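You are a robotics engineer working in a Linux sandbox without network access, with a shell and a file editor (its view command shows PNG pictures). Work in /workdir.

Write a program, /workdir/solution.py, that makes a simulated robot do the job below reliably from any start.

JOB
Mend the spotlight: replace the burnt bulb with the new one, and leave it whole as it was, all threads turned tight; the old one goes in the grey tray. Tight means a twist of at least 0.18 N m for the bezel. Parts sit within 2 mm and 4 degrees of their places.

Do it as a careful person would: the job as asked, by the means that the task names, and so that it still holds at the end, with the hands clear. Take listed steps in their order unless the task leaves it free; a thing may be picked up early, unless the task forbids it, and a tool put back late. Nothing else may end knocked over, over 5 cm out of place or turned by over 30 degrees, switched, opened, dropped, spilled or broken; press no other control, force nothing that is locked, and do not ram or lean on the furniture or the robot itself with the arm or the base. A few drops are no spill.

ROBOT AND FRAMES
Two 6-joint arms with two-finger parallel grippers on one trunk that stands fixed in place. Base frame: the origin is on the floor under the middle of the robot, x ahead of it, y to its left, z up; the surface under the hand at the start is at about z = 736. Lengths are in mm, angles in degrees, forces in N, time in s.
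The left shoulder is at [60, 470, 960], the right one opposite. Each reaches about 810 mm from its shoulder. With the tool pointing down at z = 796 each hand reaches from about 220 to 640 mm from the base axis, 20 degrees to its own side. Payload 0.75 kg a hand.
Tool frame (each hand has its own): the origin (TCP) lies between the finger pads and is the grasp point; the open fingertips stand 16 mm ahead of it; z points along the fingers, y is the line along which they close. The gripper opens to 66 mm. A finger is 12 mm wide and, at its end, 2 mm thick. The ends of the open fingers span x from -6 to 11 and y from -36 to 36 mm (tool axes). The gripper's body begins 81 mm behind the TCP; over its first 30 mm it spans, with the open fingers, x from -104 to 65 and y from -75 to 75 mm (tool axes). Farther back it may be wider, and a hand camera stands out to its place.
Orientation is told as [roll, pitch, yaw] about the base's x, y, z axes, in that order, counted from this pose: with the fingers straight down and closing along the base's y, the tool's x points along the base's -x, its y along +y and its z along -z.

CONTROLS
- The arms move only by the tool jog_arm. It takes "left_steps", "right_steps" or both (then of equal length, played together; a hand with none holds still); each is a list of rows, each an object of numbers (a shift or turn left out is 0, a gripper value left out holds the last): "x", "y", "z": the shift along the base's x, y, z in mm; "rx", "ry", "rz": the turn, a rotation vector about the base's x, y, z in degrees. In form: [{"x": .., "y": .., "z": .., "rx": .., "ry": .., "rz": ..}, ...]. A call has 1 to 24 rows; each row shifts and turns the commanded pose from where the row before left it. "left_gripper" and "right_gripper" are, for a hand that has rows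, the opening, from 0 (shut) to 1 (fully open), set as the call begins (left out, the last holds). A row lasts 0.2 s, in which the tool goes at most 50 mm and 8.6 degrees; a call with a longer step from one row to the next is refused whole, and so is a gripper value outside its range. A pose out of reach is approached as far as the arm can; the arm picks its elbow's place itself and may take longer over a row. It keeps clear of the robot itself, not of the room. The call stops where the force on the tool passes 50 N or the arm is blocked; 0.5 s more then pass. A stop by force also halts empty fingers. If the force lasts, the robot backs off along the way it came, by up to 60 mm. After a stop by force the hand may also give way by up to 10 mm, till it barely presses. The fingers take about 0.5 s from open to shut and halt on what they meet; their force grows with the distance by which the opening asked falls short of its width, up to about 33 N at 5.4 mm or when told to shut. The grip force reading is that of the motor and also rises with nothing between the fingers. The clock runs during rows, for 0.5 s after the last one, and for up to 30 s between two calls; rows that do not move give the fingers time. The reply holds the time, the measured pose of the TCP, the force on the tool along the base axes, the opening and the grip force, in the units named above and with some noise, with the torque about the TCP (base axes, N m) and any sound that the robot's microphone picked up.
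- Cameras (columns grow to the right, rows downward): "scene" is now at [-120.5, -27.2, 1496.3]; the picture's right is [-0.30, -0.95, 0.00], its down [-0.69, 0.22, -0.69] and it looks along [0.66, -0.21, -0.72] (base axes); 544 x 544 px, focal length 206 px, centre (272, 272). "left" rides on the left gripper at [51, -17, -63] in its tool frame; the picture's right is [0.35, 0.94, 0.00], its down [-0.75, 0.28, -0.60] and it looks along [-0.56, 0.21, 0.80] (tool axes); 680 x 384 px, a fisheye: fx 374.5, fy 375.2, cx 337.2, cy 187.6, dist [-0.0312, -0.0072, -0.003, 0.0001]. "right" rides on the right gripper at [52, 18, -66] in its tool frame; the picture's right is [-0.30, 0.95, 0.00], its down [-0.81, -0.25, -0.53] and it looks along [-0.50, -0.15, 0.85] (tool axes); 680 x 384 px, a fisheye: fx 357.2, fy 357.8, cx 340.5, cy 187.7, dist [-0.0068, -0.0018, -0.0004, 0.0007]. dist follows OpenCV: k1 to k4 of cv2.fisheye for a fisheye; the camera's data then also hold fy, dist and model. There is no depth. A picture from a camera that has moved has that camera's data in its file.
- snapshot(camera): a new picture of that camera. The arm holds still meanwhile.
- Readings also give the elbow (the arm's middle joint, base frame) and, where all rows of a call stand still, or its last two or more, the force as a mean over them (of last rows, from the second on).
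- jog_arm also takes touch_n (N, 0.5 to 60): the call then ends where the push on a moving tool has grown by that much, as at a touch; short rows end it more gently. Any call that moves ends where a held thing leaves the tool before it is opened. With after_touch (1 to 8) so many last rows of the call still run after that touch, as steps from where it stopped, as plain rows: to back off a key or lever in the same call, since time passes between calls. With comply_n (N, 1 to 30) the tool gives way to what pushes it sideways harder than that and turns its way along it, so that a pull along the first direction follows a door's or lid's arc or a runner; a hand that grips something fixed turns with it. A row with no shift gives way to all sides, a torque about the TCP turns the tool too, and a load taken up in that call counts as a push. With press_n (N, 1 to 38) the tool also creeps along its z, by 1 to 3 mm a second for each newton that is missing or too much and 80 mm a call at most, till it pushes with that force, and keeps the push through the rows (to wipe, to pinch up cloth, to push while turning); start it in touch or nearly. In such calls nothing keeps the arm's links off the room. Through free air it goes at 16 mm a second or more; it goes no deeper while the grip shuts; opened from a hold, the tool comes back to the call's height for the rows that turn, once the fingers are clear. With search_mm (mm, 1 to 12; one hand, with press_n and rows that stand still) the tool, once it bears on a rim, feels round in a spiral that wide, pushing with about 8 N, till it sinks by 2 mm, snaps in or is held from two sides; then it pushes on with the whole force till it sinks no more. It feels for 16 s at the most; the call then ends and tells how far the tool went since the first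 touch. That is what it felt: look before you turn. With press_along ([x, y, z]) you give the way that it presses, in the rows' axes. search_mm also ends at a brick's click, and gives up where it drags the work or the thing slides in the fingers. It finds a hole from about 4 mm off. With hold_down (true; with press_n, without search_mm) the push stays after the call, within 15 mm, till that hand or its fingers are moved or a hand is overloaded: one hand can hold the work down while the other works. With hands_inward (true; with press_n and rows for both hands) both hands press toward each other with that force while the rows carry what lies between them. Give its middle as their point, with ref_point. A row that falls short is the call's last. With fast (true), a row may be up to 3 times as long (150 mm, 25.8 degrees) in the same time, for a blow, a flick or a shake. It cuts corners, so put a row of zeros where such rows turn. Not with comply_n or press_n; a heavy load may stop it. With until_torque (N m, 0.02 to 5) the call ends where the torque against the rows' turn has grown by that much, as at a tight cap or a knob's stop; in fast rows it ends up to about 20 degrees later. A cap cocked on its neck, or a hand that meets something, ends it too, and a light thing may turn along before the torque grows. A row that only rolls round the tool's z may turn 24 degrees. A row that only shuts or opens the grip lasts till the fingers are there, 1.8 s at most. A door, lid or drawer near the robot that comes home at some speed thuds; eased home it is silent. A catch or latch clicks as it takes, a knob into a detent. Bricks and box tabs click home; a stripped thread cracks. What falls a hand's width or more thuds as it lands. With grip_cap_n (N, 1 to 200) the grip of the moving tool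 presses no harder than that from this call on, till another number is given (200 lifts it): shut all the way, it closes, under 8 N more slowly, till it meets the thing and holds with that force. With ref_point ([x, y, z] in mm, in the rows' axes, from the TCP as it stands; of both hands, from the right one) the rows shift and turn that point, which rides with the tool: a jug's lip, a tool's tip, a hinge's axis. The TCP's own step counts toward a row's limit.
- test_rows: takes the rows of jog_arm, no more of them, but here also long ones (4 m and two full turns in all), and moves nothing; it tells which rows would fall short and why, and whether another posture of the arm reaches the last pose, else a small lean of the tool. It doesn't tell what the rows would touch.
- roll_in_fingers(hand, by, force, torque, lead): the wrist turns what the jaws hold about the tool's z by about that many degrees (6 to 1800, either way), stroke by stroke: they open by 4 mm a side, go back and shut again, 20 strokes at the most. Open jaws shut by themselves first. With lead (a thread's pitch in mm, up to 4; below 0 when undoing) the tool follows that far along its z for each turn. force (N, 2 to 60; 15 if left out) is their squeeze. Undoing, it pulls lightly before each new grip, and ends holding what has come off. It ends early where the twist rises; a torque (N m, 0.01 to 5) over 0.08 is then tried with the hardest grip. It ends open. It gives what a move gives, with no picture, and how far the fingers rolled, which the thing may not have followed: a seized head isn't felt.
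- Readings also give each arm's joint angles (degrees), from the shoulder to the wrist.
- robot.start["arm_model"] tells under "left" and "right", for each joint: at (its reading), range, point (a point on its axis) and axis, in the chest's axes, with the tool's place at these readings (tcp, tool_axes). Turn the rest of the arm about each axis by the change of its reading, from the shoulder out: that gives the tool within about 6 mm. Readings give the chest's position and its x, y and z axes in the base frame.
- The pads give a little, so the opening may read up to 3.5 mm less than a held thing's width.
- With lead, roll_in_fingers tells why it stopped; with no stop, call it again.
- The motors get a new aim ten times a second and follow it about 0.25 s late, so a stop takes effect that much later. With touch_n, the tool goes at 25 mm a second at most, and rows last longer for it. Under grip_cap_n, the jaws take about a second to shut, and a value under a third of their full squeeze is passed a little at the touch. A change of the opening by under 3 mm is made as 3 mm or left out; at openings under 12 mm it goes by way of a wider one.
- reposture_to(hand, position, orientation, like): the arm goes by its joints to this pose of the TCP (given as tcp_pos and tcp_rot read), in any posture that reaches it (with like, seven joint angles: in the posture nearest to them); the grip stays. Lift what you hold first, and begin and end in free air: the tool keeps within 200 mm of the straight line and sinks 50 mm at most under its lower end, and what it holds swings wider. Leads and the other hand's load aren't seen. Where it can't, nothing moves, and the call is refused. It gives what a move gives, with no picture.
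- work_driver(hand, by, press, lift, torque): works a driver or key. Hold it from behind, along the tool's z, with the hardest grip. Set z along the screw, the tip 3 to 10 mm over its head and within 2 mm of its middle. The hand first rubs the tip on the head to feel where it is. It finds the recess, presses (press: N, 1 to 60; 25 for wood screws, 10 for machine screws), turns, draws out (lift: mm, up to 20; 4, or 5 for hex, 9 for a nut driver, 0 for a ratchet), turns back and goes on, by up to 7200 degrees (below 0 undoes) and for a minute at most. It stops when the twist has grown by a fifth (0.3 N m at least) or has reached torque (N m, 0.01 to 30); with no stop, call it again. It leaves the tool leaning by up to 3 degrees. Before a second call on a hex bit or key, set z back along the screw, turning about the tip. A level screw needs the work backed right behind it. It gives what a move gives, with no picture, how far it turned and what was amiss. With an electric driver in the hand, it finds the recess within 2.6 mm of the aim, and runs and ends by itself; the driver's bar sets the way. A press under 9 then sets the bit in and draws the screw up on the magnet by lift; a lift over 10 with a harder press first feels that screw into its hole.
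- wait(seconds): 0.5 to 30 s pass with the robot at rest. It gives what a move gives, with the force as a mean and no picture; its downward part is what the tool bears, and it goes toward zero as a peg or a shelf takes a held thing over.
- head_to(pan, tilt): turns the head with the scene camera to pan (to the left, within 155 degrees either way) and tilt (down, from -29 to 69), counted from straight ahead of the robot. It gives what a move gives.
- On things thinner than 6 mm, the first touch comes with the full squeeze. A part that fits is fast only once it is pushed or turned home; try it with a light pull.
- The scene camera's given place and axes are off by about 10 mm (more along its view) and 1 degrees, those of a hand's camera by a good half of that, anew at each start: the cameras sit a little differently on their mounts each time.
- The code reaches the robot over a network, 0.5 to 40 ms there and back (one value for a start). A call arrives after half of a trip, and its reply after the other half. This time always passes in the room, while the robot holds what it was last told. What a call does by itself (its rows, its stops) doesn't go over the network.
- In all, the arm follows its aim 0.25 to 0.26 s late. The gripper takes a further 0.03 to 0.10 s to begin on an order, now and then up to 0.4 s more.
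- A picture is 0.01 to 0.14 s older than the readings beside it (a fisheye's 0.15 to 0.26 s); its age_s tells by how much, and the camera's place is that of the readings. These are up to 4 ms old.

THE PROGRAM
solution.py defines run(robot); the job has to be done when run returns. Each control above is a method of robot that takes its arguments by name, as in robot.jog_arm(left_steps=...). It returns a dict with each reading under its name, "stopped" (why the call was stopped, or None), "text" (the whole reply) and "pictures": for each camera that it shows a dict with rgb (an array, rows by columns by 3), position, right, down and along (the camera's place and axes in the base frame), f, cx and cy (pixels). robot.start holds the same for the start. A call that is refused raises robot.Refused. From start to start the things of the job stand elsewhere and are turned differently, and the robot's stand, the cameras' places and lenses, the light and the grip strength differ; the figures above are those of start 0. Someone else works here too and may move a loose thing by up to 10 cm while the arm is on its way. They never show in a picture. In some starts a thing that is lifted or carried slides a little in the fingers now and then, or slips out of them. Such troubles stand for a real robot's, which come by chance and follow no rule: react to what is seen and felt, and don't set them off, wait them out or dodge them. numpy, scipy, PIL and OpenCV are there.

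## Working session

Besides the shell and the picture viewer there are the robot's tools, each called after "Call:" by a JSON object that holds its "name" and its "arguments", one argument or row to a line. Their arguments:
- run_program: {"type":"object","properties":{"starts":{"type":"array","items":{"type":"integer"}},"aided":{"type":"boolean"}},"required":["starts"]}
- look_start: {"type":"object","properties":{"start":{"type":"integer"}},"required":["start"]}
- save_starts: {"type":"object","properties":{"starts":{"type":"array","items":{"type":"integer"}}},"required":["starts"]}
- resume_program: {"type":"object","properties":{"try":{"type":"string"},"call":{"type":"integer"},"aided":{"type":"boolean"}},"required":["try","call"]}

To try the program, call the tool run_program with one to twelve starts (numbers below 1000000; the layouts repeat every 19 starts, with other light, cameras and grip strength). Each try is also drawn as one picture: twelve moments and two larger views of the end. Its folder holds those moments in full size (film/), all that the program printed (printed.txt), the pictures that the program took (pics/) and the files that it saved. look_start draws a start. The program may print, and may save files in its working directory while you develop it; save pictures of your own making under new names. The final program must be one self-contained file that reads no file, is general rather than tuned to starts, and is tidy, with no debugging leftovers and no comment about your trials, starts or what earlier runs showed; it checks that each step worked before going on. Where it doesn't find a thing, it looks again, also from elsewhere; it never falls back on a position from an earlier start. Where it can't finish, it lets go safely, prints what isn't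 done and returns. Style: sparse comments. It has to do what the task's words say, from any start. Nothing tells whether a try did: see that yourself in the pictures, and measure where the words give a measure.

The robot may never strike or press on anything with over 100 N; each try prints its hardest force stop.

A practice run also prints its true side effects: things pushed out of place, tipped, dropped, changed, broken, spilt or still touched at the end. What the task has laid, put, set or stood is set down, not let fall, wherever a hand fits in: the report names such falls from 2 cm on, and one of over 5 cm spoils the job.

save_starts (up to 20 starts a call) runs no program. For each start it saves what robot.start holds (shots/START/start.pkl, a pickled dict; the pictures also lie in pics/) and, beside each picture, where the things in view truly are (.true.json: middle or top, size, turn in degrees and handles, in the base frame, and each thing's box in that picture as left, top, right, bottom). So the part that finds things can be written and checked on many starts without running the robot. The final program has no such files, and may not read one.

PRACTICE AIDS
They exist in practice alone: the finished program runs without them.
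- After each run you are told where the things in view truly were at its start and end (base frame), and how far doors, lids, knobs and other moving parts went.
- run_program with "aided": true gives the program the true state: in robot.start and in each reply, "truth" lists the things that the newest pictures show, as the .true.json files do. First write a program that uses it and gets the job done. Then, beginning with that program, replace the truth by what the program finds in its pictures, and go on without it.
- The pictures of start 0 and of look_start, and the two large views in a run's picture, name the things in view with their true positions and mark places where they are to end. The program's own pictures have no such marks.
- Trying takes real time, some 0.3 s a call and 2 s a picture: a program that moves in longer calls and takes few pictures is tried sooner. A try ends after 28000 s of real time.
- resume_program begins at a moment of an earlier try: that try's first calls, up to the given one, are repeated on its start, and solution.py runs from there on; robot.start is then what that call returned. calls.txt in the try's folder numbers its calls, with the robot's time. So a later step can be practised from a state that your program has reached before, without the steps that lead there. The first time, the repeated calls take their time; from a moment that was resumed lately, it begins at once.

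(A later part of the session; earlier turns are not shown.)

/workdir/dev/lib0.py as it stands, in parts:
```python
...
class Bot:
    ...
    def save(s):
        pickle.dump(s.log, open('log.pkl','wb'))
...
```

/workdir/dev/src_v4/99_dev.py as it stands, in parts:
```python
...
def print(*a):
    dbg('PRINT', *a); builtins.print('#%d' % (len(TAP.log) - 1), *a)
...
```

View /workdir/runs/042_start398/film.png

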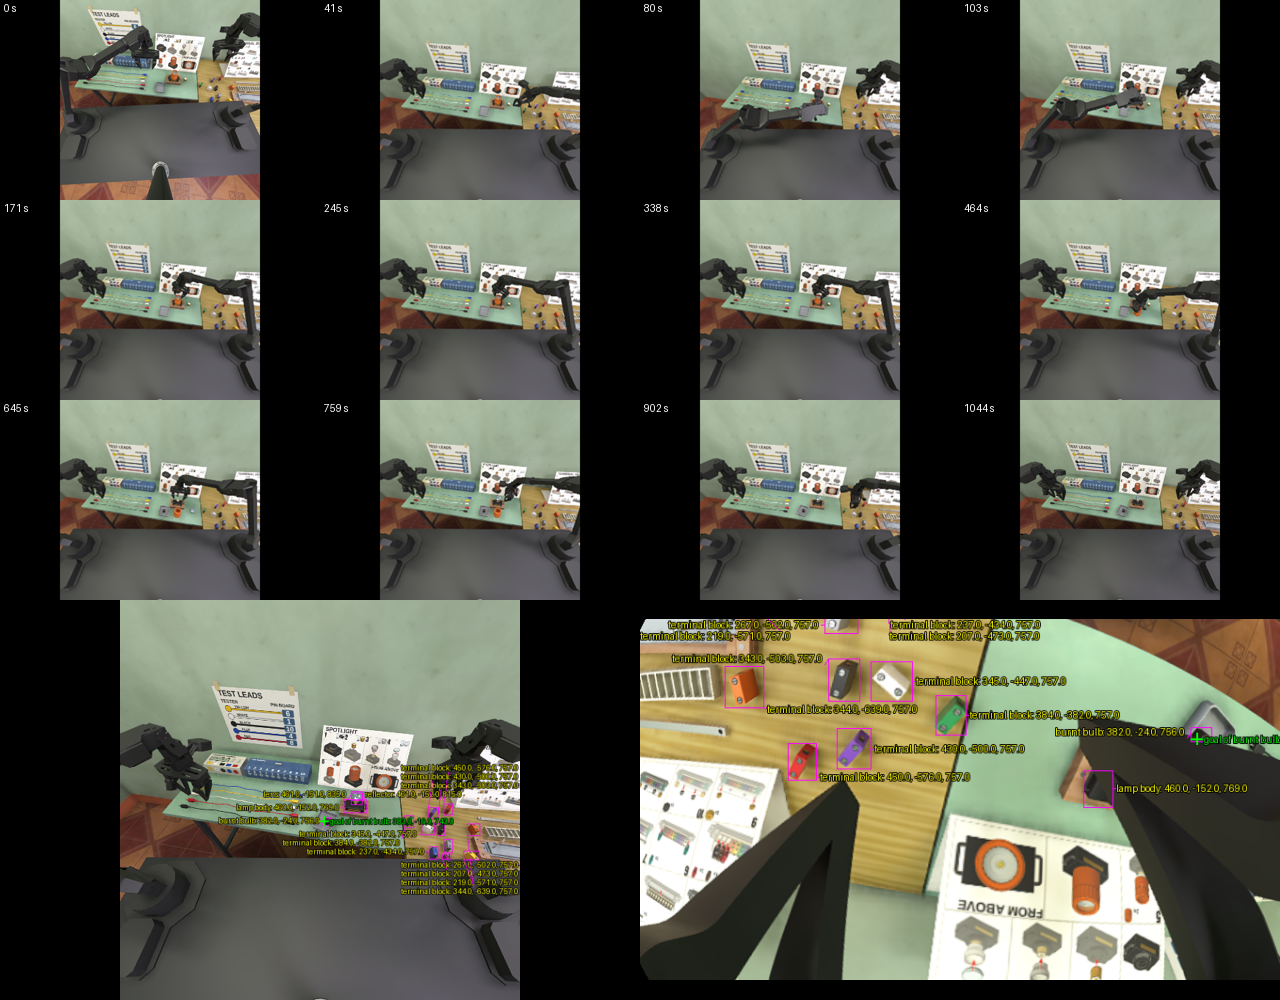

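```bash
cd /workdir/runs; python3 - <<'E'
from PIL import Image, ImageDraw
import glob, os
def sheet(files, out, cols, w):
    h=w*384//680
    W=Image.new('RGB',(w*cols,h*-(-len(files)//cols)))
    for i,f in enumerate(files):
        im=Image.open(f).convert('RGB').resize((w,h)); ImageDraw.Draw(im).text((4,4),os.path.basename(f)[:3],fill=(255,0,0)); W.paste(im,(w*(i%cols),h*(i//cols)))
    W.save(out)
sheet([f'042_start398/pics/{n}_right.png' for n in ('554','562','572','576')],'/tmp/s398.png',2,600)
fs=[f for f in sorted(glob.glob('042_start399/pics/*_left.png')) if 330<int(os.path.basename(f)[:3])<760]
print(len(fs)); sheet(fs,'/tmp/s399.png',9,220)
fs=[f for f in sorted(glob.glob('042_start396/pics/*_left.png')) if 500<int(os.path.basename(f)[:3])<640]
print(len(fs)); sheet(fs,'/tmp/s396.png',6,260)
E
```

```text
60
23
```

View /tmp/s398.png

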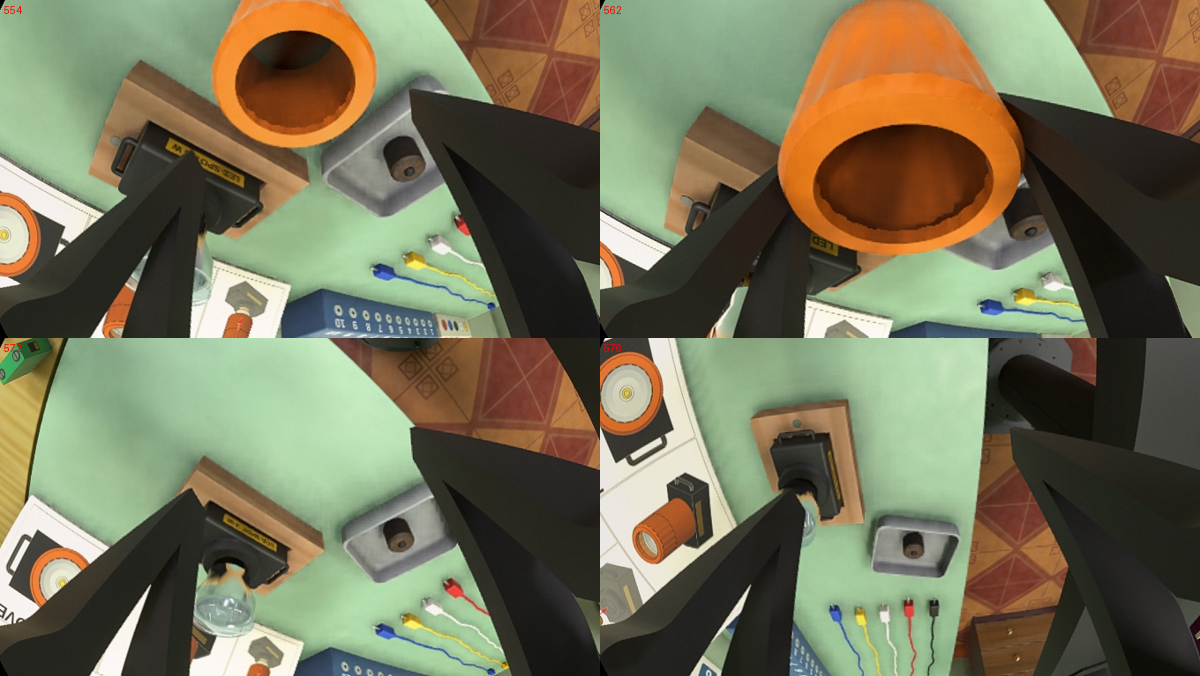

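View /tmp/s399.png

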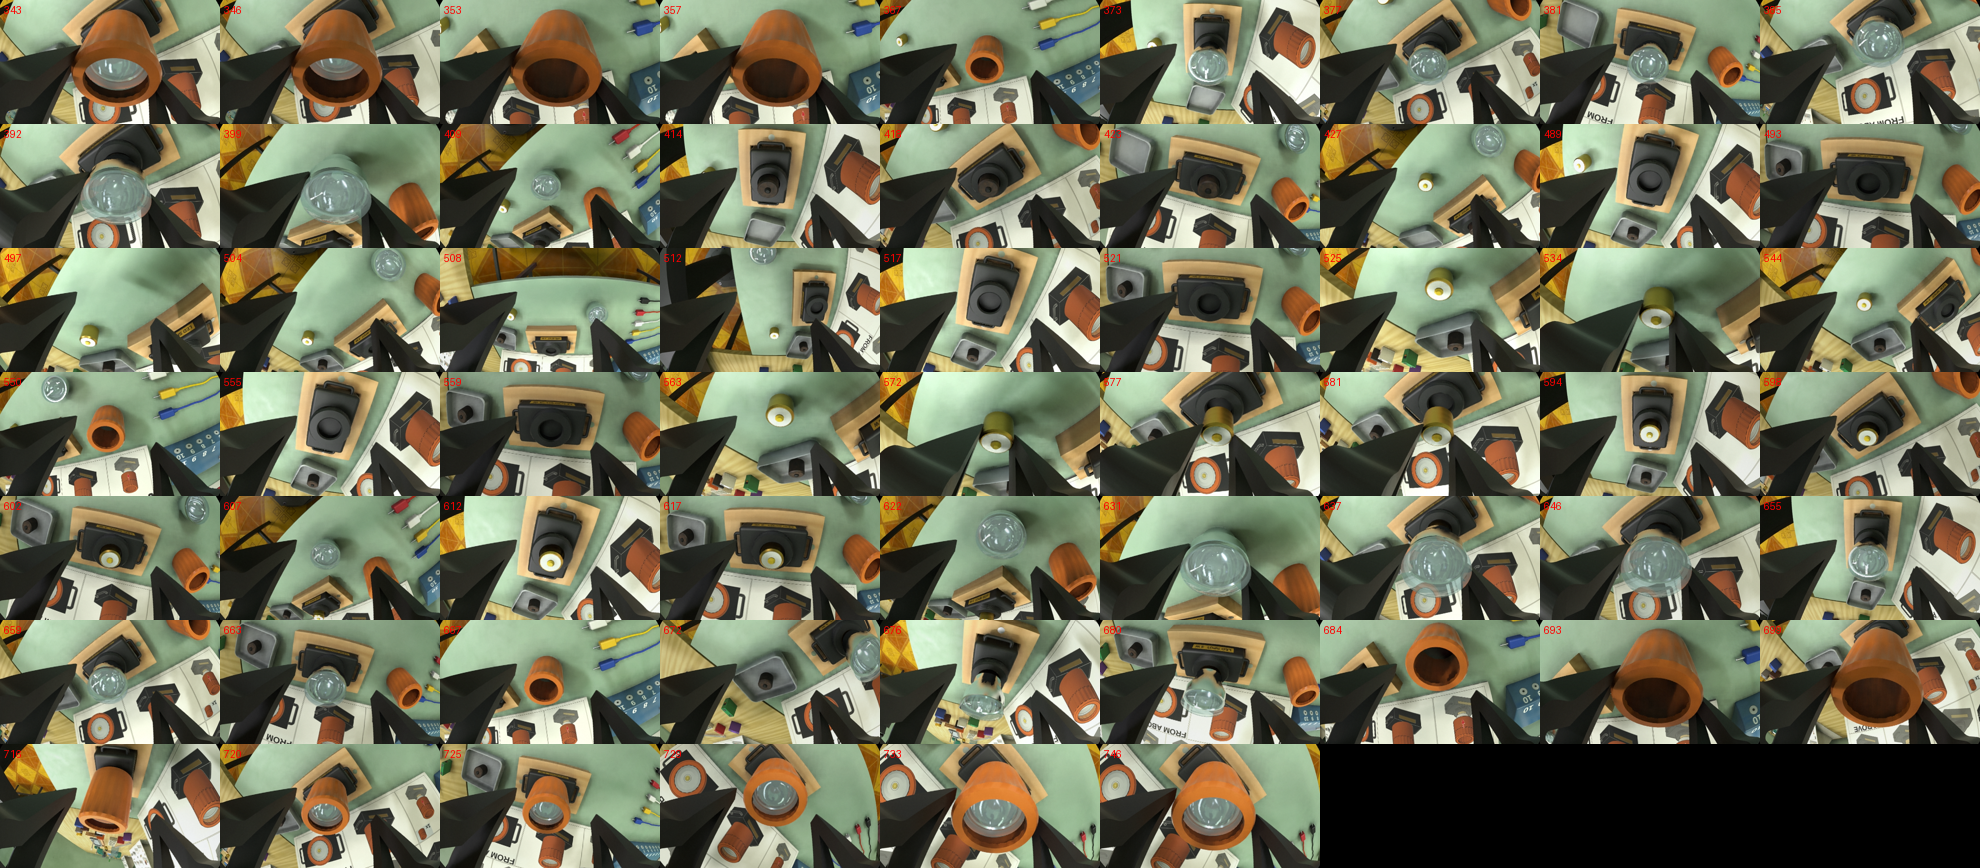

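View /tmp/s396.png

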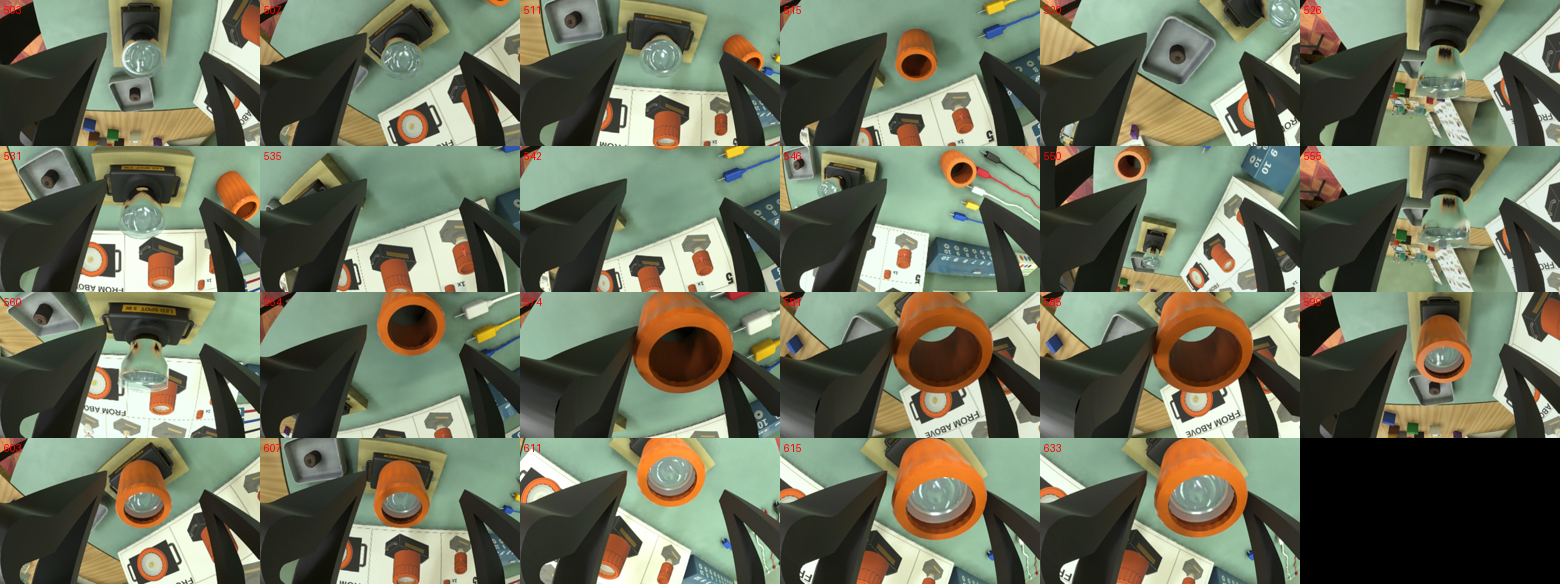

